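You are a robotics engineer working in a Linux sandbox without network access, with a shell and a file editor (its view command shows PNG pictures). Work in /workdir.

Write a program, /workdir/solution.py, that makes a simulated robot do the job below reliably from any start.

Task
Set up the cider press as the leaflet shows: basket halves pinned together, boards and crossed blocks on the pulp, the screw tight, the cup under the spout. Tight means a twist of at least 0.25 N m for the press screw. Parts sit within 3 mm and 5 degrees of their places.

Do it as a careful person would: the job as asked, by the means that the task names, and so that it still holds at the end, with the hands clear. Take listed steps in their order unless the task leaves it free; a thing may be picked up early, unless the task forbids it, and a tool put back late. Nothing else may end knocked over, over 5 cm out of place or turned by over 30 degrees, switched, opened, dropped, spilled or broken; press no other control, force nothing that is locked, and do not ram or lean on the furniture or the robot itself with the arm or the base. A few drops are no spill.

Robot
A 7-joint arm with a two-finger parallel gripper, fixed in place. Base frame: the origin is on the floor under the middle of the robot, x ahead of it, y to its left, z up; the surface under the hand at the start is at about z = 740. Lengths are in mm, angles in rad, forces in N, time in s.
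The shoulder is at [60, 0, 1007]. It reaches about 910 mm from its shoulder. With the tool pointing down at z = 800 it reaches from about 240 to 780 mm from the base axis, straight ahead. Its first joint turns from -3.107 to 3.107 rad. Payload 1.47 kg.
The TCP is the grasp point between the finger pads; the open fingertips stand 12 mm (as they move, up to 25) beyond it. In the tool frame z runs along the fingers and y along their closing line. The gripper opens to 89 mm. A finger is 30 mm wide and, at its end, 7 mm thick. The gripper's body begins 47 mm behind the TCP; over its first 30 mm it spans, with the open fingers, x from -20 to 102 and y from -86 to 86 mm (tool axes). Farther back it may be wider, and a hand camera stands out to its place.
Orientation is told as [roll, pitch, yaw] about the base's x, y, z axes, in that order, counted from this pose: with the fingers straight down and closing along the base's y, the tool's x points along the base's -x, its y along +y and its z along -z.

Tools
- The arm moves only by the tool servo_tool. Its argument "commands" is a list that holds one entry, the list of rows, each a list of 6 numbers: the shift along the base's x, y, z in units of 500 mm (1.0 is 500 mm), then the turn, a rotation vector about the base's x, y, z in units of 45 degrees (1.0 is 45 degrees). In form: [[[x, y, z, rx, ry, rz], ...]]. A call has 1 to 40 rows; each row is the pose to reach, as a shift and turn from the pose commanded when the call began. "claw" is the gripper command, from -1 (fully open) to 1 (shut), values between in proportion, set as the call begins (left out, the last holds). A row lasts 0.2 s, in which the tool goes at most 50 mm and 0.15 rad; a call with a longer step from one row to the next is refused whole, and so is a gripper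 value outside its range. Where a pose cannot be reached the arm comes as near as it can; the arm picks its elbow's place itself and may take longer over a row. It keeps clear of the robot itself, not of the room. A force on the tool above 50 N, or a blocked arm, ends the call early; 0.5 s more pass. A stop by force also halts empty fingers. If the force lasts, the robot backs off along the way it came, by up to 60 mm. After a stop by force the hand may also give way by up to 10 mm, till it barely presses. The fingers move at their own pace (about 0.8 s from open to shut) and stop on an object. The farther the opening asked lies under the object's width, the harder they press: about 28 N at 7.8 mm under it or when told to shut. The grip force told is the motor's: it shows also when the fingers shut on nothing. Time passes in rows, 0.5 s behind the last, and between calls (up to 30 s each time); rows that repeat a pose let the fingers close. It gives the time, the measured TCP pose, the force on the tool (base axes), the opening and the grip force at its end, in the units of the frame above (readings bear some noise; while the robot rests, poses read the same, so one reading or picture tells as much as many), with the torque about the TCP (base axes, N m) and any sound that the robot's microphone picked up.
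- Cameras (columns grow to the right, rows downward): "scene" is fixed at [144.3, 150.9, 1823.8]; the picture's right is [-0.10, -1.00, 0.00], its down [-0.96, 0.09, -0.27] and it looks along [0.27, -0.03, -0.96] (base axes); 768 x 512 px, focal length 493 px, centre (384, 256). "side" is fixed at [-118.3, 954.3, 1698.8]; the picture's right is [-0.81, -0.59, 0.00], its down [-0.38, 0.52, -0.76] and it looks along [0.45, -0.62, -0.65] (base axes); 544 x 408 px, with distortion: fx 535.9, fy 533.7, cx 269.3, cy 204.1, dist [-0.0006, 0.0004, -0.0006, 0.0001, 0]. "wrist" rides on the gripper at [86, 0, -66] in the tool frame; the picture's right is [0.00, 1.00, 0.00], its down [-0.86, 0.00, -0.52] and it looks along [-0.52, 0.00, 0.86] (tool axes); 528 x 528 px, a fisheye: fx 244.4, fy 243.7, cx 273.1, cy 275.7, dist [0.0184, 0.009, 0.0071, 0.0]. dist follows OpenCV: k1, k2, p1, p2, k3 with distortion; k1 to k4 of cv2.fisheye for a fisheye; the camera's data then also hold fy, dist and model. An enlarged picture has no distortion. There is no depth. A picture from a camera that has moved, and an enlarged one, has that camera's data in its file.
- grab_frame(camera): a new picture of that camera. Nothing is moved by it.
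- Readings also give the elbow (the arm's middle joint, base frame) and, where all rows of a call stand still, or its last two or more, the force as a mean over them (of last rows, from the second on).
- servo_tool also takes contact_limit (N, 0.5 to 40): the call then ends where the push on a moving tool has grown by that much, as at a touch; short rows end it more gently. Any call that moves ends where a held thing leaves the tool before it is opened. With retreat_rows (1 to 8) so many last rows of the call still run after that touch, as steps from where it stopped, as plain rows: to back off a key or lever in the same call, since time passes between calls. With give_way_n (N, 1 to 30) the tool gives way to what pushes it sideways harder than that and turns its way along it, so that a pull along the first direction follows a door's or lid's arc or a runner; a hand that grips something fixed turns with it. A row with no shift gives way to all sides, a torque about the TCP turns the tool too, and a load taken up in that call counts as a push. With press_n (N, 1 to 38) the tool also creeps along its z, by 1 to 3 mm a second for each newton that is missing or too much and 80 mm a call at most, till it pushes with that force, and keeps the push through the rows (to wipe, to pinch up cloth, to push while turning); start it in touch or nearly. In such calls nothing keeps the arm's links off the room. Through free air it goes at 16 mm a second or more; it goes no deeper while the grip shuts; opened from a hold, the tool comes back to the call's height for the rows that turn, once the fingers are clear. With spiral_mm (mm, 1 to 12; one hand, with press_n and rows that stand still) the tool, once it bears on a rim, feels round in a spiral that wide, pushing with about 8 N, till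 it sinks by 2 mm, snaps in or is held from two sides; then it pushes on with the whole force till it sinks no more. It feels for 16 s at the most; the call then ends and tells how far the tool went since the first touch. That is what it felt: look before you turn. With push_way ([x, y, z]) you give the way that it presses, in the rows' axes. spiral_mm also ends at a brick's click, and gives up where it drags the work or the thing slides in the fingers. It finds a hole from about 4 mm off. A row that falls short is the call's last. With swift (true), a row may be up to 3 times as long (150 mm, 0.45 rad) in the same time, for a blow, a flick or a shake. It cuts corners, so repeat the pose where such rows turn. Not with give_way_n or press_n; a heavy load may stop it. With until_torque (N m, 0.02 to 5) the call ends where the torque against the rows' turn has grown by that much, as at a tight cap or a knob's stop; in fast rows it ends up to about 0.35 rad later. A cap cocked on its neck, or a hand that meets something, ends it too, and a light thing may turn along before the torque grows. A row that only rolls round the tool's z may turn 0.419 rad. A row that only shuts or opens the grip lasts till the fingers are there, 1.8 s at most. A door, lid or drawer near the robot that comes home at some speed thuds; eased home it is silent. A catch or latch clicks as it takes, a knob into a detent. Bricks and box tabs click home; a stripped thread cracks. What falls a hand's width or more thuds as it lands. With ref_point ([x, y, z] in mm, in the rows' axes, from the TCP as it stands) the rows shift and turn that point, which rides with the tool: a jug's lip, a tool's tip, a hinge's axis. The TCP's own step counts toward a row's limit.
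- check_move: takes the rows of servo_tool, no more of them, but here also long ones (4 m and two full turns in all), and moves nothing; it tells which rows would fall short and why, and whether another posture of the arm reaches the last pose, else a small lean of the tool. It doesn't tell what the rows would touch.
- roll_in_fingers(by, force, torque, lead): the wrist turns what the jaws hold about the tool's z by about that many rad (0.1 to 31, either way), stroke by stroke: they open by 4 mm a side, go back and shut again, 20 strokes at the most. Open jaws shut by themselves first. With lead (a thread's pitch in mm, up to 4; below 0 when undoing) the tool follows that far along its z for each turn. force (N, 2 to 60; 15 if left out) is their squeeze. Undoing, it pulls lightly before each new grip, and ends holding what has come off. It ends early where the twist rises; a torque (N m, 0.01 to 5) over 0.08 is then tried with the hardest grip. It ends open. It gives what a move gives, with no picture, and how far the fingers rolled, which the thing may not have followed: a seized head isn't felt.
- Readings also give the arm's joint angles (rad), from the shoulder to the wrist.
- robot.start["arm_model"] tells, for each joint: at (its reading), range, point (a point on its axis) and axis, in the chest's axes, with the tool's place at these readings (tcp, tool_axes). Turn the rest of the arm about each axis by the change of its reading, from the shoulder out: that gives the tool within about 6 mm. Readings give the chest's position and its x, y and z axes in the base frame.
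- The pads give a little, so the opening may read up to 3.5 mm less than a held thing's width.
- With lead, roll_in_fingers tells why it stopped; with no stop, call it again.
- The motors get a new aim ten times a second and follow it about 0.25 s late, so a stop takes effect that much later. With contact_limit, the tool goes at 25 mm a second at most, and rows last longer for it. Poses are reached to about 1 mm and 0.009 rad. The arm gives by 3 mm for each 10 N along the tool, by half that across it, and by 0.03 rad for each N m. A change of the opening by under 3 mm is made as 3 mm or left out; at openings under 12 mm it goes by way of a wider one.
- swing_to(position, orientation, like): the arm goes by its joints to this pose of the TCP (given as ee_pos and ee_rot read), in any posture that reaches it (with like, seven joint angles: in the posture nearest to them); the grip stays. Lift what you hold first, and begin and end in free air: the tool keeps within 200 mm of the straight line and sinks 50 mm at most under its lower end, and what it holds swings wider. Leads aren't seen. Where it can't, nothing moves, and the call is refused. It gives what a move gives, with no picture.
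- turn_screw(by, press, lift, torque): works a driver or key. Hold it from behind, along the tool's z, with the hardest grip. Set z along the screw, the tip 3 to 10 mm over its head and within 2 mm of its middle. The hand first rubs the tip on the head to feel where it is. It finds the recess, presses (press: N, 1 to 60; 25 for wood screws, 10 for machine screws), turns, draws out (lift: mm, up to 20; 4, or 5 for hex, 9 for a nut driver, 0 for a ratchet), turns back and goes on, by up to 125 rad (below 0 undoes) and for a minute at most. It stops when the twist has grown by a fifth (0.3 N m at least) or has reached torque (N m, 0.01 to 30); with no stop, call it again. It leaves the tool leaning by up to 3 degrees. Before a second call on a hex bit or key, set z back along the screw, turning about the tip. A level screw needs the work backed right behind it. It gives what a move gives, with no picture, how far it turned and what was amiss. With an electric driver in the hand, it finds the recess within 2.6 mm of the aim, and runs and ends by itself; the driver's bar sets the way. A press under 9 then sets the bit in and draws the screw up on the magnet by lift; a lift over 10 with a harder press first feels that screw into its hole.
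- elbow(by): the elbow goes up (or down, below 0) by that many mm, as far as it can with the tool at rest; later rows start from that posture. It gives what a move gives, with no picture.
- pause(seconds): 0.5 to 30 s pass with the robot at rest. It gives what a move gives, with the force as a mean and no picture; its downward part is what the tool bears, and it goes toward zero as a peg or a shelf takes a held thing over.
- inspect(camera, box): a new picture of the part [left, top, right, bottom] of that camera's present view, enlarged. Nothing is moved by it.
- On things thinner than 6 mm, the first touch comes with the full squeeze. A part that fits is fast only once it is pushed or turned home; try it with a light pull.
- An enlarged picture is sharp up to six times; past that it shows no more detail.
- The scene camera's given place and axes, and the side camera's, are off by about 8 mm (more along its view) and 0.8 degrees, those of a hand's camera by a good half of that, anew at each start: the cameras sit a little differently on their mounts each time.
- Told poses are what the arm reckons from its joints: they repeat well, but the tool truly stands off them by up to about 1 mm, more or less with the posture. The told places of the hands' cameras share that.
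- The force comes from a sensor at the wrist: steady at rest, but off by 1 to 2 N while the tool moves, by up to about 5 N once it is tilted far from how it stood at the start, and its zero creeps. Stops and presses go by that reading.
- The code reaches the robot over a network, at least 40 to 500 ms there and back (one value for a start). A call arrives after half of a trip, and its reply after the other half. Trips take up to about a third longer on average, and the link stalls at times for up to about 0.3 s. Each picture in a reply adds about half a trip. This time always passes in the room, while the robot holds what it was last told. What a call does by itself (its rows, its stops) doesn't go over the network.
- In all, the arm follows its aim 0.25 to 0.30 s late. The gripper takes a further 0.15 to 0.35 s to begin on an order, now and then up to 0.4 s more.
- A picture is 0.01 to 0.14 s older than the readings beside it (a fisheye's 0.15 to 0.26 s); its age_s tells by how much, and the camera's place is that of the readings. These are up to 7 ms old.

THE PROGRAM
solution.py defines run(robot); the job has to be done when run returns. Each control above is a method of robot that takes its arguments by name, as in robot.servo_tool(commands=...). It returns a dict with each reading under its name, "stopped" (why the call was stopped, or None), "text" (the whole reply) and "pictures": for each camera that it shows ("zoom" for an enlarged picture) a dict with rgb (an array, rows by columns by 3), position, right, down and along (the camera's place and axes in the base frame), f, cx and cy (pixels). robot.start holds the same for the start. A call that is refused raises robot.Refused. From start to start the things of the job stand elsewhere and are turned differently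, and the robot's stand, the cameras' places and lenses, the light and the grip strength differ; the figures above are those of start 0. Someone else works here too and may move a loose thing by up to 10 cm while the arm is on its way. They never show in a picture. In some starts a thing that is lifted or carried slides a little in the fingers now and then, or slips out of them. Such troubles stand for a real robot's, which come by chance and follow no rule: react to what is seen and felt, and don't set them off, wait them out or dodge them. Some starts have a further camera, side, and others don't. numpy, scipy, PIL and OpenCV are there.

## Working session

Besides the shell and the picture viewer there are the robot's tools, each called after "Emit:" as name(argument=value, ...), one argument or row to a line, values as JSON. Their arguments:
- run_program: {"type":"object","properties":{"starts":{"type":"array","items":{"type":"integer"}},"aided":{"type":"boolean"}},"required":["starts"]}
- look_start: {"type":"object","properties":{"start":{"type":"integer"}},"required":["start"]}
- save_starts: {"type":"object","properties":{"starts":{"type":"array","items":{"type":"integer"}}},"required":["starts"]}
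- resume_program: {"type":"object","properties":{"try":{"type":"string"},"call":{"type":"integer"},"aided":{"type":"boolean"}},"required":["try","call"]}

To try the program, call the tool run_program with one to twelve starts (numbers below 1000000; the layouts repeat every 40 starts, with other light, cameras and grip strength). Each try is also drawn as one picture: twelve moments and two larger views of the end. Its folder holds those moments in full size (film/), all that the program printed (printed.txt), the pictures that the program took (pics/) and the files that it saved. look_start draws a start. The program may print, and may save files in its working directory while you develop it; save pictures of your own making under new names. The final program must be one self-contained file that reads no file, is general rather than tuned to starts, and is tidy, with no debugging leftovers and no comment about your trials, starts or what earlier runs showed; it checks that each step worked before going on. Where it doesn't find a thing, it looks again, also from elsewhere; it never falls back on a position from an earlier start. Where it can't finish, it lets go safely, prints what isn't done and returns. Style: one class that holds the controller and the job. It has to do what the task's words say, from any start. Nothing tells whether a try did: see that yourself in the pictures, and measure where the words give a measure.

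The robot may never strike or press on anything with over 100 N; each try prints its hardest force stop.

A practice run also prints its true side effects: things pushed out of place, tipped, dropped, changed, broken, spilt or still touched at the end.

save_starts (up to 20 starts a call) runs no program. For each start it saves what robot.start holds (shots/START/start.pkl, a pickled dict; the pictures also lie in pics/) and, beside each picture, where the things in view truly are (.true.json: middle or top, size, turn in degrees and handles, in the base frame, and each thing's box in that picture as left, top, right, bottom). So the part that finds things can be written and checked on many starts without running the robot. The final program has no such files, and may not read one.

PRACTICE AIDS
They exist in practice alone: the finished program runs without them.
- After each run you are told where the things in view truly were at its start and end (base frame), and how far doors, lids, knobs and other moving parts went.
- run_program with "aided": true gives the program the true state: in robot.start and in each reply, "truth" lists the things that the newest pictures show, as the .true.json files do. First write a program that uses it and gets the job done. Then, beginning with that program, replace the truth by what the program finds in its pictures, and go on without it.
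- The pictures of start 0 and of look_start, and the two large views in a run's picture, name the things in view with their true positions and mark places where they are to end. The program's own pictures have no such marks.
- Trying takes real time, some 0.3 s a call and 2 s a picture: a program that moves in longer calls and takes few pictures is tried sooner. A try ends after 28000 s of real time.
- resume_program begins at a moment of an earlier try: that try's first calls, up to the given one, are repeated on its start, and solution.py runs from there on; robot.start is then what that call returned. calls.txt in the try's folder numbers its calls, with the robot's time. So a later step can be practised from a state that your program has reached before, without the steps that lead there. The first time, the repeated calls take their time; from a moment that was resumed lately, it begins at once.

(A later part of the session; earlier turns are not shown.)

View /tmp/m1.png

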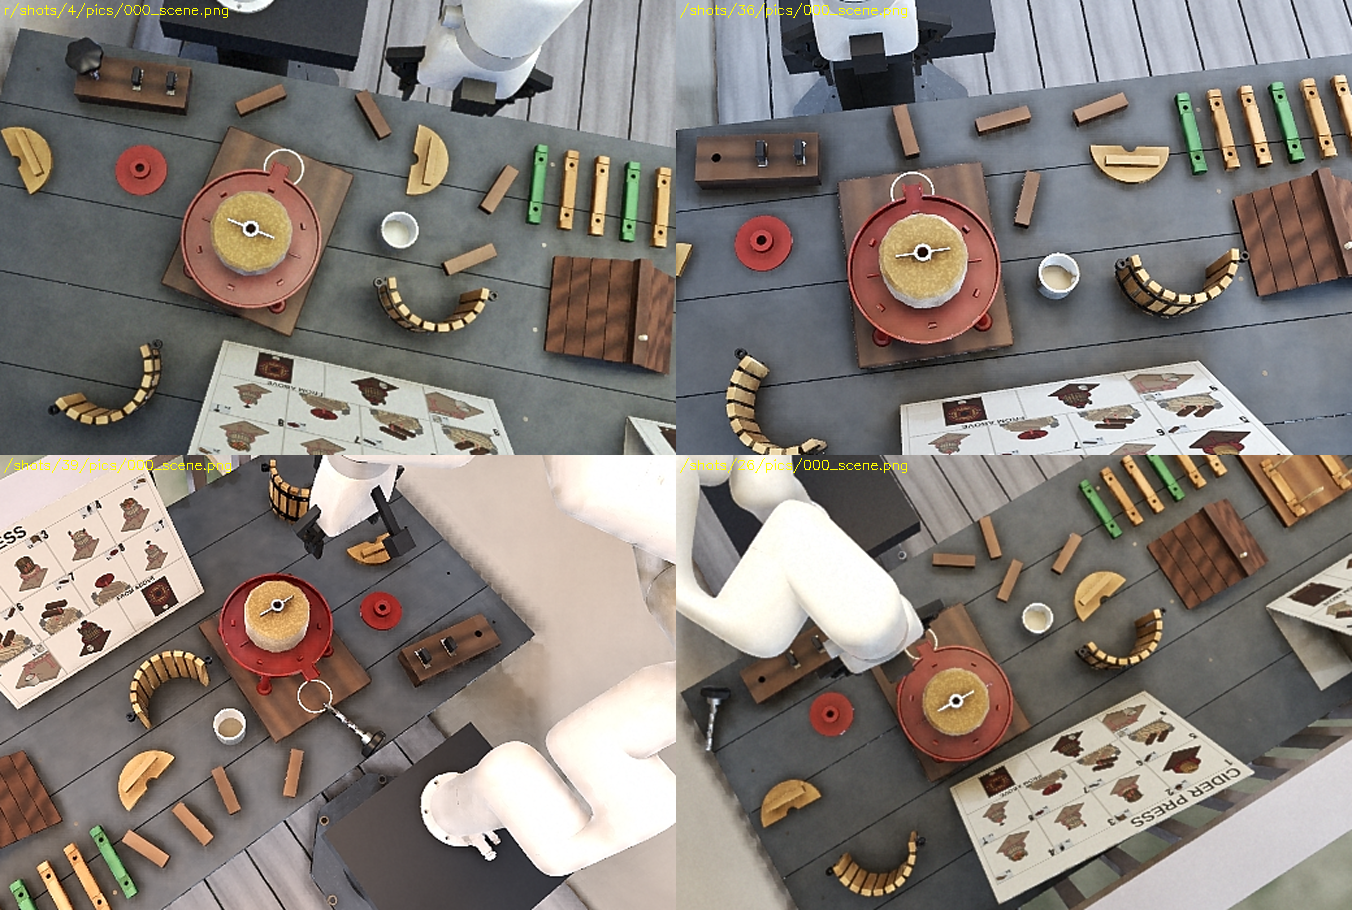

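```bash
cd /workdir && wc -l src/* dev/*.py && cat dev/build.sh
```

```text
   72 src/1_geo.py
  231 src/2_shapes.py
  255 src/3_vision.py
   99 src/4_parts.py
  572 src/5_job.py
   70 dev/base0.py
   33 dev/cam.py
   39 dev/hook.py
   26 dev/lib.py
   74 dev/meas.py
   16 dev/montage.py
   43 dev/plansim.py
    8 dev/show.py
   12 dev/stats.py
    9 dev/truth.py
   28 dev/world.py
 1587 total
#!/bin/bash
cd /workdir
if [ "$1" = dbg ]; then cat src/[1-5]_*.py dev/hook.py > solution.py; else cat src/[1-5]_*.py | grep -v '#D$' > solution.py; fi
python3 -c "import ast;ast.parse(open('solution.py').read())" && wc -l solution.py
```

```bash
cd /workdir && cat src/1_geo.py src/2_shapes.py
```

```text
"""Sets up the cider press: basket halves, pins, boards, crossed blocks, thrust disc, screw, cup.

Every thing is found by fitting a model of its edges to pictures of the hand camera. Poses are
4 x 4 matrices in the base frame, lengths are in mm and angles in rad.
"""
from functools import lru_cache
from itertools import permutations, product
from types import SimpleNamespace as Record

import cv2
import numpy as np
from numpy import pi, radians
from numpy.linalg import inv, norm
from scipy.ndimage import maximum_filter, maximum_filter1d
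from scipy.spatial import ConvexHull
from scipy.spatial.transform import Rotation

BENCH_Z = 740.0
X, Y, Z = np.eye(3)


# ---------------------------------------------------------------- poses

def pose_of(rotation, position=(0, 0, 0)):
    pose = np.eye(4)
    pose[:3, :3], pose[:3, 3] = rotation, position
    return pose


def shift(x=0.0, y=0.0, z=0.0):
    return pose_of(np.eye(3), (x, y, z))


def turn(vector):
    return pose_of(Rotation.from_rotvec(vector).as_matrix())


def twist(six):
    """The pose that a shift (first three) and a rotation vector (last three) lead to."""
    return shift(*six[:3]) @ turn(six[3:])


def untwist(pose):
    return np.r_[pose[:3, 3], Rotation.from_matrix(pose[:3, :3]).as_rotvec()]


def apply(pose, points):
    return np.asarray(points, float) @ pose[:3, :3].T + pose[:3, 3]


def between(a, b, share):
    """The pose that lies that share of the way from a to b."""
    return a @ twist(share * untwist(inv(a) @ b))


def apart(a, b):
    """Distance and angle between two poses."""
    six = untwist(inv(a) @ b)
    return norm(six[:3]), norm(six[3:])


def unit(vectors):
    return vectors / (norm(vectors, axis=-1, keepdims=True) + 1e-12)


def ramp(value, zero, one):
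    return np.clip((value - zero) / (one - zero), 0, 1)


TOOL_DOWN = turn(pi * Y)
CAMERA_MOUNT = shift(86.48, 0, -67.16) @ turn(-0.5435 * Y) @ turn(pi / 2 * Z)


# ---------------------------------------------------------------- models of the things
# A shape has edges (point, direction, change of colour from left to right), convex solids,
# round shafts (their outline depends on the view) and skin (point, colour).

WOOD, RED, BLACK, PALE, NOT_WOOD = range(5)
ANY, DARKER, BRIGHTER = (0, 0, 0), (-0.6, -0.6, -0.6), (0.6, 0.6, 0.6)
LESS_RED, LESS_WARM = (-1, 1, 0), (-1, 0, 1)


def shape(edges=(), solids=(), shafts=(), skin=()):
    return Record(edges=np.reshape(edges, (-1, 9)), solids=list(solids),
                  shafts=np.reshape(shafts, (-1, 7)), skin=np.reshape(skin, (-1, 4)))


def joined(*shapes):
    return shape(np.vstack([s.edges for s in shapes]), [b for s in shapes for b in s.solids],
                 np.vstack([s.shafts for s in shapes]), np.vstack([s.skin for s in shapes]))


def moved(pose, form):
    rotation, e, s = pose[:3, :3], form.edges, form.shafts
    return shape(np.c_[apply(pose, e[:, :3]), e[:, 3:6] @ rotation.T, e[:, 6:]],
                 [planes @ inv(pose) for planes in form.solids],
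                 np.c_[apply(pose, s[:, :3]), apply(pose, s[:, 3:6]), s[:, 6]],
                 np.c_[apply(pose, form.skin[:, :3]), form.skin[:, 3]])


def stroke(a, b, change=ANY, step=3.0):
    a, b = np.array(a, float), np.array(b, float)
    count = max(2, int(norm(b - a) / step))
    points = a + np.linspace(0, 1, count + 2)[1:-1, None] * (b - a)
    return shape(np.c_[points, np.tile(np.r_[unit(b - a), change], (count, 1))])


def rim(radius, count, start=0.0, end=2 * pi):
    angles = start + (end - start) * (np.arange(count) + 0.5) / count
    return radius * np.c_[np.cos(angles), np.sin(angles)]


def arc(radius, z, change=ANY, start=0.0, end=2 * pi):
    count = int(np.clip(radius * (end - start) / 3, 14, 90))
    x, y = rim(1, count, start, end).T
    return shape(np.c_[radius * x, radius * y, z + 0 * x, -y, x, 0 * x, np.tile(change, (count, 1))])


def oblong(x0, x1, y0, y1):
    return np.array([[x0, y0], [x1, y0], [x1, y1], [x0, y1]], float)


def paint(outline, z, colour):
    return shape(skin=[[x, y, z, colour] for x, y in outline])


def hull(points):
    """The convex solid around the points, as planes that are negative inside."""
    return shape(solids=[np.unique(ConvexHull(points).equations.round(6), axis=0)])


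def solid(outline, z0, z1):
    return hull([[x, y, z] for x, y in outline for z in (z0, z1)])


def box(x0, x1, y0, y1, z0, z1, colour=None, step=3.0):
    corners = oblong(x0, x1, y0, y1)
    pieces = [solid(corners, z0, z1)]
    for a, b in zip(corners, np.roll(corners, -1, axis=0)):
        pieces += [stroke([*a, z], [*b, z], step=step) for z in (z0, z1)]
        pieces.append(stroke([*a, z0], [*a, z1], step=2 * step))
    if colour is not None:
        low, size = np.array([x0, y0, z0]), np.array([x1 - x0, y1 - y0, z1 - z0])
        shares = [np.r_[0, np.linspace(0, 1, int(np.clip(s / 12, 1, 6)) + 2)[1:-1], 1] for s in size]
        pieces.append(shape(skin=[[*(low + size * p), colour] for p in product(*shares)
                                  if np.isin(p, (0, 1)).sum() == 1]))
    return joined(*pieces)


def drum(radius, z0, z1):
    return joined(solid(rim(radius, 20), z0, z1), arc(radius, z0), arc(radius, z1),
                  shape(shafts=[0, 0, z0, 0, 0, z1, radius]))


def around(form, angles):
    return joined(*[moved(turn(a * Z), form) for a in angles])


def stand_shape():
    """Origin on the bench under the nut, x toward the spout."""
    base = oblong(-109, 169, -109, 109)
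    fin = joined(stroke([0.9, 12, 169], [0.9, 34, 169], DARKER), stroke([-0.9, 34, 169], [-0.9, 12, 169], DARKER))
    return joined(
        *[stroke([*a, 15], [*b, 15], LESS_WARM, 12) for a, b in zip(base, np.roll(base, -1, axis=0))],
        solid(oblong(-110, 170, -110, 110), 0, 15), paint(oblong(110, 155, -80, 80), 15, WOOD),
        moved(shift(135), joined(arc(32, 17, DARKER), arc(29.7, 17, BRIGHTER), paint(rim(31, 12), 17, PALE))),
        arc(102, 96.5, LESS_RED, 0.2, 2 * pi - 0.2), arc(98.6, 96.5, BRIGHTER, 0.2, 2 * pi - 0.2),
        solid(rim(102, 24), 76, 84), paint(rim(88, 24), 84, RED),
        around(solid(oblong(99, 101.5, -13, 13), 80, 96), np.arange(1, 24) * pi / 12),
        solid(oblong(100, 122, -13, 13), 77, 91), paint(oblong(106, 116, -5, 5), 91, RED),
        stroke([104, -12, 91], [122, -12, 91]), stroke([104, 12, 91], [122, 12, 91]),
        around(solid(oblong(80, 112, -12, 12), 15, 74), radians([45, 135, 225, 315])),
        solid(rim(59, 20), 80, 160), paint(rim(42, 10), 160, WOOD),
        arc(10.5, 169, DARKER), arc(7.1, 169, BRIGHTER), around(fin, (0, pi)))


def basket_shape():
    """Origin under the axis of the whole basket, x toward the middle of this half."""
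    staves = around(box(62.2, 71.9, -7.7, 7.7, 0, 109.3, WOOD, 4), (np.arange(10) - 4.5) * STAVE_PITCH)
    eye = joined(drum(6.7, 84.5, 98), arc(3.8, 98, BRIGHTER), paint(rim(5, 3), 98, BLACK))
    return joined(staves, moved(shift(12, 83), eye), moved(shift(12, -83), eye))


def pin_shape():
    """Origin under the middle of the plate, y along the plate."""
    prong = joined(solid(rim(3, 8), -26, 0), shape(shafts=[0, 0, -22, 0, 0, 0, 3]))
    return joined(box(-5.5, 5.5, -18, 18, 0, 4, step=2), box(-5.5, 5.5, -12.6, 12.6, 4, 29, BLACK, 2),
                  moved(shift(0, 12), prong), moved(shift(0, -12), prong))


def rack_shape():
    return joined(box(-90, 90, -35, 35, 0, 40, WOOD, 7), moved(shift(60), arc(6.8, 40, BRIGHTER)),
                  shape(skin=[60, 0, 40, BLACK]), paint(oblong(-102, 102, -47, 47), 0, NOT_WOOD))


def board_shape():
    """Origin under the press's axis, x toward the round edge."""
    reach = np.arccos(2 / 59.7)
    edges = [piece for z in (0, 12.3) for piece in
             (arc(59.7, z, ANY, -reach, reach), stroke([2, 13, z], [2, 59, z]), stroke([2, -59, z], [2, -13, z]))]
    outline = np.vstack([rim(59.7, 16, -reach, reach), [[2, 59.6], [2, -59.6]]])
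    return joined(*edges, arc(11.7, 12.3, ANY, -1.3, 1.3), solid(outline, 0, 12.3),
                  box(23.2, 36.8, -39.8, 39.8, 12.3, 26.2, WOOD), paint(rim(52, 10, -1.4, 1.4), 12.3, WOOD),
                  paint(oblong(10, 14, -30, 30), 12.3, WOOD), paint(rim(68, 8, -1.5, 1.5), 0, NOT_WOOD),
                  paint(oblong(-8, -6, -30, 30), 0, NOT_WOOD))


def block_shape():
    return joined(box(-10.7, 10.7, -41.8, 41.8, 0, 20, WOOD),
                  paint(np.vstack([oblong(-18, 18, -20, 20), oblong(-4, 4, -50, 50)]), 0, NOT_WOOD))


def disc_shape():
    return joined(drum(41.5, 0, 6), drum(15.8, 6, 18), arc(7.1, 18, BRIGHTER), paint(rim(30, 12), 6, RED),
                  paint(rim(11.5, 4), 18, RED), paint(rim(50, 10), 0, NOT_WOOD))


def cup_shape():
    return joined(solid(rim(27.9, 20), 0, 52), arc(27.9, 0), arc(27.9, 52.3, DARKER), arc(24.8, 52.3, BRIGHTER),
                  shape(shafts=[0, 0, 0, 0, 0, 52, 27.9]), paint(rim(26.4, 12), 52.3, PALE))


def screw_shape():
    """Origin at the tip, z toward the knob, x toward a lobe."""
    angles = np.linspace(0, 2 * pi, 61)
    lobes = (26.9 + 1.9 * np.cos(6 * angles))[:, None] * np.c_[np.cos(angles), np.sin(angles)]
    outline = [shape([*(a + b) / 2, z, *unit(b - a), 0, *ANY])
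               for z in (109.3, 120.4) for a, b in zip(lobes, lobes[1:])]
    return joined(*outline, solid(rim(25.5, 18), 109, 121), drum(13, 94.3, 106.1), solid(rim(5.3, 10), 0, 94),
                  shape(shafts=[[0, 0, 5, 0, 0, 72, 5.2], [0, 0, 74, 0, 0, 94, 5.85]]), arc(3.4, 0),
                  paint(rim(18, 6), 122, BLACK), paint(lobes[:60:5], 115, BLACK), paint(rim(20, 6), 108, BLACK))


def bench_shape():
    """Origin at the front corner by the wall, x away from the robot, y along the front edge."""
    seams = [stroke([x + side, 500 + 480 * side, 0], [x + side, 500 - 480 * side, 0], BRIGHTER, 30)
             for x in (135, 270, 405, 541) for side in (-1.0, 1.0)]
    return joined(*seams, stroke([0, 1000, 0], [0, 0, 0], ANY, 14), stroke([0, 0, 0], [670, 0, 0], BRIGHTER, 10))


def leaflet_shape():
    """Origin under the right end of the printed face's foot, x away from the reader."""
    face = joined(stroke([0, 0, 0], [300, 0, 0], DARKER, 8), stroke([0, 420, 0], [0, 0, 0], DARKER, 8),
                  stroke([300, 420, 0], [0, 420, 0], DARKER, 16),
                  paint([(x, y) for x in (5, 60, 120) for y in (5, 415)] + [(5, 100), (5, 210), (5, 320)], 0, PALE))
    return joined(moved(turn(-pi / 3 * Y), face),
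                  hull([[x, y, z] for x, z in ((0, 0), (154, 266), (230, 0)) for y in (0, 420)]))


def fingertip(gap):
    """How far the fingertips stand beyond the TCP at that opening."""
    return np.sqrt(55 ** 2 - (gap / 2 - 8.93) ** 2) - 30.04


@lru_cache(maxsize=None)
def hand_shape(gap):
    """Solids of the hand at that opening, with points on them, in the tool frame."""
    tip, half = fingertip(gap), gap / 2
    finger = [(-15, 15, half, half + 7, tip - 11, tip, 5), (-15, 15, half, half + 11, tip - 40, tip - 11, 7),
              (-13, 13, half + 2, half + 20, tip - 52, tip - 40, 9), (-13, 13, half + 2, half + 34, -60, tip - 52, 10),
              (-13, 13, 30, 51 + 0.4 * gap, -100, -50, 14)]
    boxes = finger + [(x0, x1, -y1, -y0, z0, z1, step) for x0, x1, y0, y1, z0, z1, step in finger]
    boxes += [(-21, 21, -47, 47, -80, -47, 12), (-39, 39, -50, 50, -150, -80, 17)]
    unseen = [(-58, -39, -22, 22, -140, -95, 17), (70, 104, -16, 16, -92, -60, 12), (39, 80, -6, 6, -135, -85, 14)]
    hand = joined(*[solid(oblong(*b[:4]), *b[4:6]) for b in boxes])
    hand.corners = [np.array(list(product(b[:2], b[2:4], b[4:6]))) for b in boxes]
    points = []
    for *sides, step in boxes + unseen:
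        low, high = np.reshape(sides, (3, 2)).T
        grid = np.array(list(product(*[np.linspace(a, b, int((b - a) / step) + 2) for a, b in zip(low, high)])))
        points.append(grid[(np.isclose(grid, low) | np.isclose(grid, high)).any(axis=1)])
    hand.points = np.vstack(points)
    hand.margins = 8 * ramp(hand.points[:, 2], -10, -80)
    return hand


def depth_outside(points, solids):
    """How far each point lies outside the nearest solid, at least; negative inside."""
    starts = np.cumsum([0] + [len(s) for s in solids[:-1]])
    planes = np.vstack(solids).astype(np.float32)
    heights = planes[:, :3] @ points.T.astype(np.float32) + planes[:, 3:]
    return np.maximum.reduceat(heights, starts).min(axis=0)


def hidden(points, eye, solids):
    """Which points the solids hide from the eye."""
    if not solids or not len(points):
        return np.zeros(len(points), bool)
    starts = np.cumsum([0] + [len(s) for s in solids[:-1]])
    planes = np.vstack(solids)
    here = planes[:, :3] @ points.T + planes[:, 3:] + 0.4
    rise = (planes[:, :3] @ eye + planes[:, 3] + 0.4)[:, None] - here + 1e-9
    crossing = -here / rise
    enters = np.maximum.reduceat(np.where(rise < 0, crossing, 0), starts)
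    leaves = np.minimum.reduceat(np.where(rise < 0, 1, crossing), starts)
    return (np.maximum(enters, 0) < np.minimum(leaves, 1)).any(axis=0)


STAVE_PITCH = radians(17.66)
SHAPES = {"stand": stand_shape(), "basket half": basket_shape(), "pin": pin_shape(), "rack": rack_shape(),
          "board": board_shape(), "block": block_shape(), "disc": disc_shape(), "cup": cup_shape(),
          "screw": screw_shape(), "bench": bench_shape(), "leaflet": leaflet_shape()}
```

```bash
cd /workdir && cat src/3_vision.py src/4_parts.py
```

```text
# ---------------------------------------------------------------- seeing

ON_SURFACE = np.array([30, 30, 0.02, 5e-5, 5e-5, 0.5])
IN_FINGERS = np.array([10, 0.3, 10, 0.01, 0.3, 0.01])


def view_of(picture, correction=np.eye(4)):
    axes = Rotation.from_matrix(np.array([picture[k] for k in ("right", "down", "along")]).T).as_matrix()
    told = pose_of(axes, picture["position"])
    rgb = picture["rgb"].astype(np.float32)
    logs = np.log(cv2.GaussianBlur(rgb, (0, 0), 0.7) + 5)
    tones = np.dstack([logs[..., 1], logs[..., 0] - logs[..., 2], logs[..., 0] - logs[..., 1]])
    return Record(told=told, pose=told @ correction, focal=np.array([picture["f"], picture.get("fy", picture["f"])]),
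                  centre=np.array([picture["cx"], picture["cy"]]), size=np.array(rgb.shape[1::-1]),
                  fisheye=picture["dist"] if picture.get("model") == "fisheye" else None,
                  image=np.sqrt(rgb + 10), blurred={}, tones=tones, grey=grey_of(tones),
                  hand=[], hand_corners=[])


def grey_of(tones):
    """Brightness, warmth and redness of the plain grey things in a picture."""
    flat = tones[::4, ::4].reshape(-1, 3)
    flat = flat[(flat[:, 0] > 3.8) & (flat[:, 0] < 5.05) & (flat[:, 1] < 0.15) & (flat[:, 1] > -0.45)]
    return np.median(flat, axis=0) if len(flat) > 200 else np.array([4.6, -0.08, -0.03])


def project(view, points):
    local = (points - view.pose[:3, 3]) @ view.pose[:3, :3]
    if view.fisheye is None:
        return local[..., :2] / np.maximum(local[..., 2:], 1e-3) * view.focal + view.centre
    angle = np.arctan2(norm(local[..., :2], axis=-1), local[..., 2])
    radius = angle * np.polyval([*view.fisheye[::-1], 1], angle ** 2)
    return unit(local[..., :2]) * radius[..., None] * view.focal + view.centre


def in_picture(view, pixels):
    inside = ((pixels > 3) & (pixels < view.size - 4)).all(axis=-1)
    return inside if view.fisheye is None else inside & (norm(pixels - view.centre, axis=-1) < 1.1 * view.focal[0])


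def sample(image, pixels):
    pixels = np.clip(pixels, -9, 9999).astype(np.float32)
    return cv2.remap(image, pixels[..., 0], pixels[..., 1], cv2.INTER_LINEAR, borderMode=cv2.BORDER_REPLICATE)


def blurred(view, step):
    """The picture, smoothed for sampling at steps of so many pixels."""
    level = max(1, round(step / 0.6))
    if level not in view.blurred:
        view.blurred[level] = cv2.GaussianBlur(view.image, (0, 0), 0.3 + 0.5 * level)
    return view.blurred[level]


def colours(view, pixels):
    """How well the pixels match each colour class, from 0 to 1."""
    bright, warm, red = np.moveaxis(sample(view.tones, pixels) - view.grey.astype(np.float32), -1, 0)
    warm = ramp(warm, 0.17, 0.33)
    wood = warm * ramp(red, 0.75, 0.55)
    return np.stack([wood, ramp(red, 0.3, 0.55), ramp(bright, -0.05, -0.35) * (1 - warm / 2),
                     ramp(bright, 0.1, 0.35), 1 - warm])


def outline_of(form, eye):
    """The shape's edges, with the flanks of its round shafts as seen from the eye."""
    pieces = [form.edges]
    for *ends, radius in form.shafts:
        a, b = np.reshape(ends, (2, 3))
        axis = unit(b - a)
        toward = (eye - a) - ((eye - a) @ axis) * axis
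        lean = min(radius / norm(toward), 0.99)
        for side in (-1, 1):
            offset = radius * (lean * unit(toward) + side * np.sqrt(1 - lean ** 2) * np.cross(axis, unit(toward)))
            pieces.append(stroke(a + offset, b + offset).edges)
    return np.vstack(pieces)


def visible_edges(view, form, pose, others):
    """The edges that this view can show, in the shape's own frame."""
    eye = view.pose[:3, 3]
    own_eye = apply(inv(pose), eye)
    edges = outline_of(form, own_eye)
    edges = edges[norm(np.cross(edges[:, 3:6], unit(own_eye - edges[:, :3])), axis=1) > 0.2]
    edges = edges[in_picture(view, project(view, apply(pose, edges[:, :3])))]
    edges = edges[~hidden(edges[:, :3], own_eye, form.solids)]
    return edges[~hidden(apply(pose, edges[:, :3]), eye, view.hand + others)]


def scan(view, edges, pose, reach):
    """Measures the contrast in the picture across each edge, out to the reach on either side."""
    points = apply(pose, edges[:, :3])
    pixels = project(view, points)
    slopes = (project(view, points[:, None] + 0.1 * np.eye(3)) - pixels[:, None]) / 0.1
    along = unit(np.einsum("nk,nkj->nj", edges[:, 3:6] @ pose[:3, :3].T, slopes))
    across = along[:, ::-1] * [-1, 1]
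    normals = np.einsum("nkj,nj->nk", slopes, across)
    scale = norm(normals, axis=1)
    pixel = 1 / np.median(scale)
    step = max(pixel / 2, reach / 50, 0.12)
    count = max(int(reach / step), 4)
    offsets = step * np.arange(-count - 1, count + 2)
    line = pixels[:, None] + (offsets * scale[:, None])[..., None] * across[:, None]
    image = blurred(view, step / pixel)
    profile = sum(sample(image, line + k * step / pixel * along[:, None]) for k in (-3, 0, 3)) / 3
    change = profile[:, 2:] - profile[:, :-2]
    wanted = np.maximum(np.einsum("nkc,nc->nk", change, edges[:, 6:]), 0)
    contrast = np.where(edges[:, 6:].any(axis=1)[:, None], wanted, norm(change, axis=2))
    return Record(points=points, normals=unit(normals), offsets=offsets[1:-1], step=step, contrast=contrast)


def nearest_edges(scanned):
    """The offset of the likeliest edge in each scan, and the weight that it deserves."""
    contrast, offsets = scanned.contrast, scanned.offsets
    middle = contrast[:, 1:-1]
    peaks = middle * ((middle >= contrast[:, 2:]) & (middle >= contrast[:, :-2]))
    best = (np.sqrt(peaks) * np.exp(-(offsets[1:-1] / offsets[-1]) ** 2)).argmax(axis=1)
    rows = np.arange(len(best))
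    left, top, right = (contrast[rows, best + k] for k in range(3))
    fine = np.clip((left - right) / np.minimum(left - 2 * top + right, -1e-6), -1, 1) * scanned.step / 2
    return offsets[best + 1] + fine, ramp(peaks[rows, best], 0.1, 0.45)


def leverage(scanned, frame):
    """How each edge moves across itself when its shape is twisted in that frame."""
    normals = scanned.normals @ frame[:3, :3]
    return np.c_[normals, np.cross(apply(inv(frame), scanned.points), normals)]


def solve(rows, offsets, weights, play, drift, tolerance):
    """Robust least squares; play holds each unknown near zero, counted from the drift so far."""
    step = np.zeros(len(play))
    for _ in range(6):
        trust = weights / (1 + ((offsets - rows @ step) / tolerance) ** 2)
        step = np.linalg.solve(rows.T @ (rows * trust[:, None]) + np.diag(1 / play ** 2),
                               rows.T @ (trust * offsets) - drift / play ** 2)
    return step


def best_twist(scans, frame, play, reach):
    """Tries a grid of twists along the three loosest directions for the best match of edges."""
    rows = [leverage(s, frame) for s in scans]
    lever = np.sqrt((np.vstack(rows) ** 2).mean(axis=0)) + 1e-6
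    span = np.minimum(2 * play, reach * np.r_[1, 1, 1, 0.5 / lever[3:]])
    loose = np.argsort(-span * lever)[:3]
    grid = np.zeros((13 ** 3, 6))
    grid[:, loose] = np.array(list(product(np.linspace(-1, 1, 13), repeat=3))) * span[loose]
    merit = 0
    for scanned, row in zip(scans, rows):
        strength = scanned.contrast / (scanned.contrast + 0.35)
        strength = maximum_filter1d(strength, 2 * int(reach / 12 / scanned.step) + 1, axis=1)
        columns = np.rint(grid @ row.T / scanned.step).astype(int) + strength.shape[1] // 2
        merit = merit + strength[np.arange(len(row)), np.clip(columns, 0, strength.shape[1] - 1)].sum(axis=1)
    return grid[np.argmax(merit * (1 - 0.02 * ((grid / span) ** 2).sum(axis=1)))]


def fit(form, pose, views, others=(), play=ON_SURFACE, reach=6.0, frame=None):
    """Moves a shape until its edges lie on those in the pictures.

    play tells how freely it may shift along and turn about the axes of frame (level and through
    its middle, if not given). The result's quality, from 0 to 1, tells how well edges and colours match.
    """
    others = list(others)
    if frame is None:
        frame = shift(*apply(pose, form.edges[:, :3].mean(axis=0)))
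    start, drift = inv(frame) @ pose, np.zeros(6)
    for stage, width in enumerate((1.6 * reach, max(reach / 3, 1.5), max(reach / 6, 1.5), 1.2, 1.0)):
        if stage < 2:
            seen = [(view, visible_edges(view, form, pose, others)) for view in views]
            seen = [(view, edges) for view, edges in seen if len(edges)]
            if sum(len(edges) for _, edges in seen) < 16:
                return Record(pose=pose, quality=0.0, edges=0.0, colour=0.0, count=0)
        scans = [scan(view, edges, pose, width) for view, edges in seen]
        if stage == 0:
            drift += best_twist(scans, frame, play, reach)
        else:
            offsets, weights = np.hstack([nearest_edges(s) for s in scans])
            rows = np.vstack([leverage(s, frame) for s in scans])
            tolerance = scans[0].offsets[-1] / 3
            drift += solve(rows, offsets, weights, play, drift, tolerance)
        pose = frame @ twist(drift) @ start
    edges = np.mean(weights * (np.abs(offsets) < 1.7 * tolerance))
    colour = colour_match(form, pose, views, others)
    return Record(pose=pose, quality=edges * colour, edges=edges, colour=colour, count=len(weights))


def colour_match(form, pose, views, others):
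    """How well the visible skin of a shape has its colours, from 0 to 1."""
    placed, matches = moved(pose, form), []
    for view in views:
        skin = placed.skin[in_picture(view, project(view, placed.skin[:, :3]))]
        skin = skin[~hidden(skin[:, :3], view.pose[:3, 3], placed.solids + view.hand + others)]
        if len(skin):
            found = colours(view, project(view, skin[None, :, :3]))[:, 0]
            matches += zip(skin[:, 3] == NOT_WOOD, found[skin[:, 3].astype(int), np.arange(len(skin))])
    own, halo = ([match for outer, match in matches if outer == wanted] for wanted in (False, True))
    return (np.mean(own) if own else 0.7) * (0.4 + 0.6 * np.mean(halo) if halo else 1.0)


def sightings(form, view, middle, half, yaws=(0, 2 * pi), cell=2.5, count=6):
    """Poses on the bench, in a square about the middle, where the shape's top matches the picture."""
    above = np.array([0, 0, 1e5])
    edges = outline_of(form, above)
    edges = edges[(np.abs(edges[:, 5]) < 0.7) & ~hidden(edges[:, :3] + [0, 0, 0.2], above, form.solids)]
    tops = np.lexsort((-edges[:, 2], *np.rint(edges[:, :2]).T))
    edges = edges[tops[np.r_[True, np.diff(np.rint(edges[tops, :2]), axis=0).any(axis=1)]]]
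    edges = edges[np.random.default_rng(0).permutation(len(edges))[:110]]
    skin = form.skin[~hidden(form.skin[:, :3], above, form.solids)]
    radius = norm(np.vstack([edges[:, :2], skin[:, :2]]), axis=1).max()
    border, size = int(radius / cell) + 2, 2 * int(half / cell) + 1
    steps = cell * (np.arange(size + 2 * border) - border - size // 2)
    ground = np.dstack(np.meshgrid(middle[0] + steps, middle[1] + steps))
    pixel = norm(view.pose[:3, 3] - [*middle[:2], BENCH_Z]) / view.focal[0]
    free = np.ones(view.size[::-1], np.float32)
    for corners in view.hand_corners:
        cv2.fillConvexPoly(free, cv2.convexHull(project(view, corners).astype(np.int32)), 0)

    @lru_cache(maxsize=None)
    def layer(z):
        pixels = project(view, np.dstack([ground, np.full(ground.shape[:2], BENCH_Z + z)]))
        shown = (in_picture(view, pixels) * sample(free, pixels)).astype(np.float32)
        plan = sample(blurred(view, 0.5 * cell / pixel), pixels)
        return [cv2.Sobel(plan, cv2.CV_32F, *d) / 8 * shown[..., None] for d in ((1, 0), (0, 1))], \
            colours(view, pixels) * shown

    @lru_cache(maxsize=None)
    def strength(z, sector, change):
        (dx, dy), _ = layer(z)
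        across, along = (np.sin(a) * dx - np.cos(a) * dy for a in (sector * pi / 8, (sector + 4) * pi / 8))
        contrast = across @ np.float32(change) if any(change) else norm(across, axis=2)
        contrast = np.maximum(contrast - 0.7 * norm(along, axis=2), 0)
        return cv2.blur(contrast / (contrast + 0.25), (2, 2)).astype(np.float32)

    def summed(maps, points):
        total = np.zeros((size, size), np.float32)
        for chart, (x, y) in zip(maps, np.rint(points[:, :2] / cell).astype(int) + border):
            total += chart[y:y + size, x:x + size]
        return total / len(points)

    level = lambda z: 6 * round(z / 6)
    best, best_yaw = np.zeros((size, size), np.float32), np.zeros((size, size))
    for yaw in np.arange(*yaws, 1.5 * cell / min(radius, 120)):
        turned = moved(turn(yaw * Z), shape(edges, skin=skin))
        sectors = np.rint(np.arctan2(turned.edges[:, 4], turned.edges[:, 3]) * 8 / pi).astype(int)
        merit = summed([strength(level(e[2]), s % (16 if e[6:].any() else 8), tuple(e[6:]))
                        for e, s in zip(edges, sectors)], turned.edges)
        for group in (skin[:, 3] == NOT_WOOD, skin[:, 3] != NOT_WOOD):
            if group.any():
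                merit *= 0.2 + summed([layer(level(z))[1][int(c)] for *_, z, c in skin[group]], turned.skin[group])
        best_yaw[merit > best] = yaw
        best = np.maximum(best, merit)
    rows, columns = np.nonzero((best == maximum_filter(best, int(20 / cell))) & (best > 0.4 * best.max()))
    order = np.argsort(-best[rows, columns])[:count]
    return [shift(*ground[r + border, c + border], BENCH_Z) @ turn(best_yaw[r, c] * Z)
            for r, c in zip(rows[order], columns[order])]


# ---------------------------------------------------------------- the parts, their grips and their places

def pinches(point, heading, width, floor=None, leans=(0, 15, 30, 45), cost=0.0, plays=(10, 6)):
    """Grips about a point, closing across the heading and leaning about their closing line.

    The fingertips go down to the floor height, or 12 mm past the point where none is given.
    """
    grips = []
    for flip, lean, play in product((0, pi), radians(sorted({*leans, *(-a for a in leans)})), plays):
        depth = 12 if floor is None else (point[2] - floor - 15 * abs(np.sin(lean))) / np.cos(lean)
        tool = shift(*point) @ turn((heading + flip) * Z) @ turn(lean * Y) @ TOOL_DOWN
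        grips.append(Record(tool=tool @ shift(z=depth - fingertip(width)), width=width, opening=width + play,
                            cost=cost + abs(lean) + abs(10 - play) / 5))
    return grips


def grips_of(thing):
    """Ways to take a thing, as tool poses in its own frame."""
    kind, headings = thing.kind, np.arange(6) * pi / 6
    if kind == "basket half":
        options = [pinches([66.7 * np.cos(a), 66.7 * np.sin(a), 100], a + pi / 2, 13, 84, (0, 15, 30, 40, 50),
                           0.6 * abs(a), (11, 16)) for a in np.arange(-4, 5) * STAVE_PITCH]
    elif kind == "pin":
        options = [pinches([0, 0, 21], pi / 2, 12, 15.5, (0, 10, 20, 30, 40))]
    elif kind == "board":
        options = [pinches([30, y, 20], pi / 2, 14, 14.5, cost=abs(y) / 30) for y in (0, -15, 15)]
        options.append(pinches([30, 0, 21], 0, 80, 14.5, cost=2.0, plays=[9]))
    elif kind == "block":
        options = [pinches([0, y, 11], pi / 2, 22, 4, cost=abs(y) / 20) for y in (0, -12, 12, -24, 24)]
        options.append(pinches([0, 0, 12], 0, 84, 4, cost=2.5, plays=[5]))
    elif kind == "disc":
        options = [pinches([0, 0, 14], a, 32, 8.5, (0, 15, 30), plays=[10]) for a in headings]
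    elif kind == "cup":
        options = [pinches([0, 0, 40], a, 56, leans=(0, 15, 30), plays=[10]) for a in headings]
        options += [pinches([24 * np.cos(a), 24 * np.sin(a), 44], a + pi / 2, 8, 32, (0, 20), 1.0, [11])
                    for a in np.arange(12) * pi / 6]
    elif upright(thing.pose):
        options = [pinches([0, 0, 115], a, 56, plays=[12]) for a in headings]
    else:
        level = np.arctan2(*thing.pose[2, 1::-1])
        options = [pinches([0, 0, 114.5], level, 56, leans=range(0, 91, 10), plays=(12, 7)),
                   pinches([0, 0, 72], level, 11, leans=range(70, 121, 10), plays=[14])]
    return [grip for option in options for grip in option]


def upright(pose):
    return pose[2, 2] > 0.95


def lift_of(thing):
    return 60 if upright(thing.pose) and thing.kind in ("pin", "screw") else 35


def place(x, y, z, yaw=0.0):
    return Record(pose=shift(x, y, z) @ turn(yaw * Z), thing=None)


def spins(count):
    return [turn(2 * pi * k / count * Z) for k in range(count)]


# For each kind: into how many turns it looks the same, and the offsets from its place by which it comes in.
SYMMETRY = {"basket half": 1, "pin": 2, "board": 1, "block": 2, "disc": 12, "screw": 12, "cup": 12, "rack": 1}
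WAY_IN = {"basket half": [(0, 0, 128), (0, 0, 22)], "pin": [(0, 0, 52), (0, 0, 31)],
          "board": [(0, 0, 58), (0, 0, 38)], "block": [(0, 0, 45), (0, 0, 12)], "disc": [(0, 0, 40), (0, 0, 12)],
          "screw": [(0, 0, 98), (0, 0, 82)], "cup": [(22, 0, 70), (22, 0, 4), (0, 0, 4)]}
LYING_SCREW = shift(z=6.1) @ turn(radians(78.7) * Y)


def leaflet_steps():
    """The places of the parts in the stand's frame, in the leaflet's order."""
    return [("basket half", [place(0, 0, 84), place(0, 0, 84, pi)]),
            ("pin", [place(0, y, 182, pi / 2) for y in (-83, 83)]),
            ("board", [place(0.6, 0, 160), place(-0.6, 0, 160, pi)]),
            ("block", [place(0, y, 186, pi / 2) for y in (-26, 26)]),
            ("block", [place(x, 0, 206) for x in (-26, 26)]),
            ("disc", [place(0, 0, 226)]),
            ("screw", [place(0, 0, 167)]),
            ("cup", [place(135, 0, 16)])]


def obstacle(form, pose):
    """A shape's solids where it stands, with a ball around them."""
    points = form.edges[:, :3]
    middle = (points.min(axis=0) + points.max(axis=0)) / 2
    return Record(solids=[planes @ inv(pose) for planes in form.solids], middle=apply(pose, middle),
                  radius=norm(points - middle, axis=1).max() + 12)


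def paced(poses, step):
    """Poses along a chain, at most a step apart, closer together toward both ends."""
    lengths = [max(way / step, angle / min(0.14, step / 150)) for way, angle in map(apart, poses, poses[1:])]
    marks = np.cumsum([0, *lengths]) + 1e-9 * np.arange(len(poses))
    shares = np.linspace(0, 1, int(1.5 * marks[-1]) + 2)[1:]
    at = np.interp(marks[-1] * (shares - np.sin(2 * pi * shares) / (4 * pi)), marks, np.arange(len(poses)))
    first = np.minimum(at.astype(int), len(poses) - 2)
    return [between(poses[k], poses[k + 1], share) for k, share in zip(first, at - first)]
```

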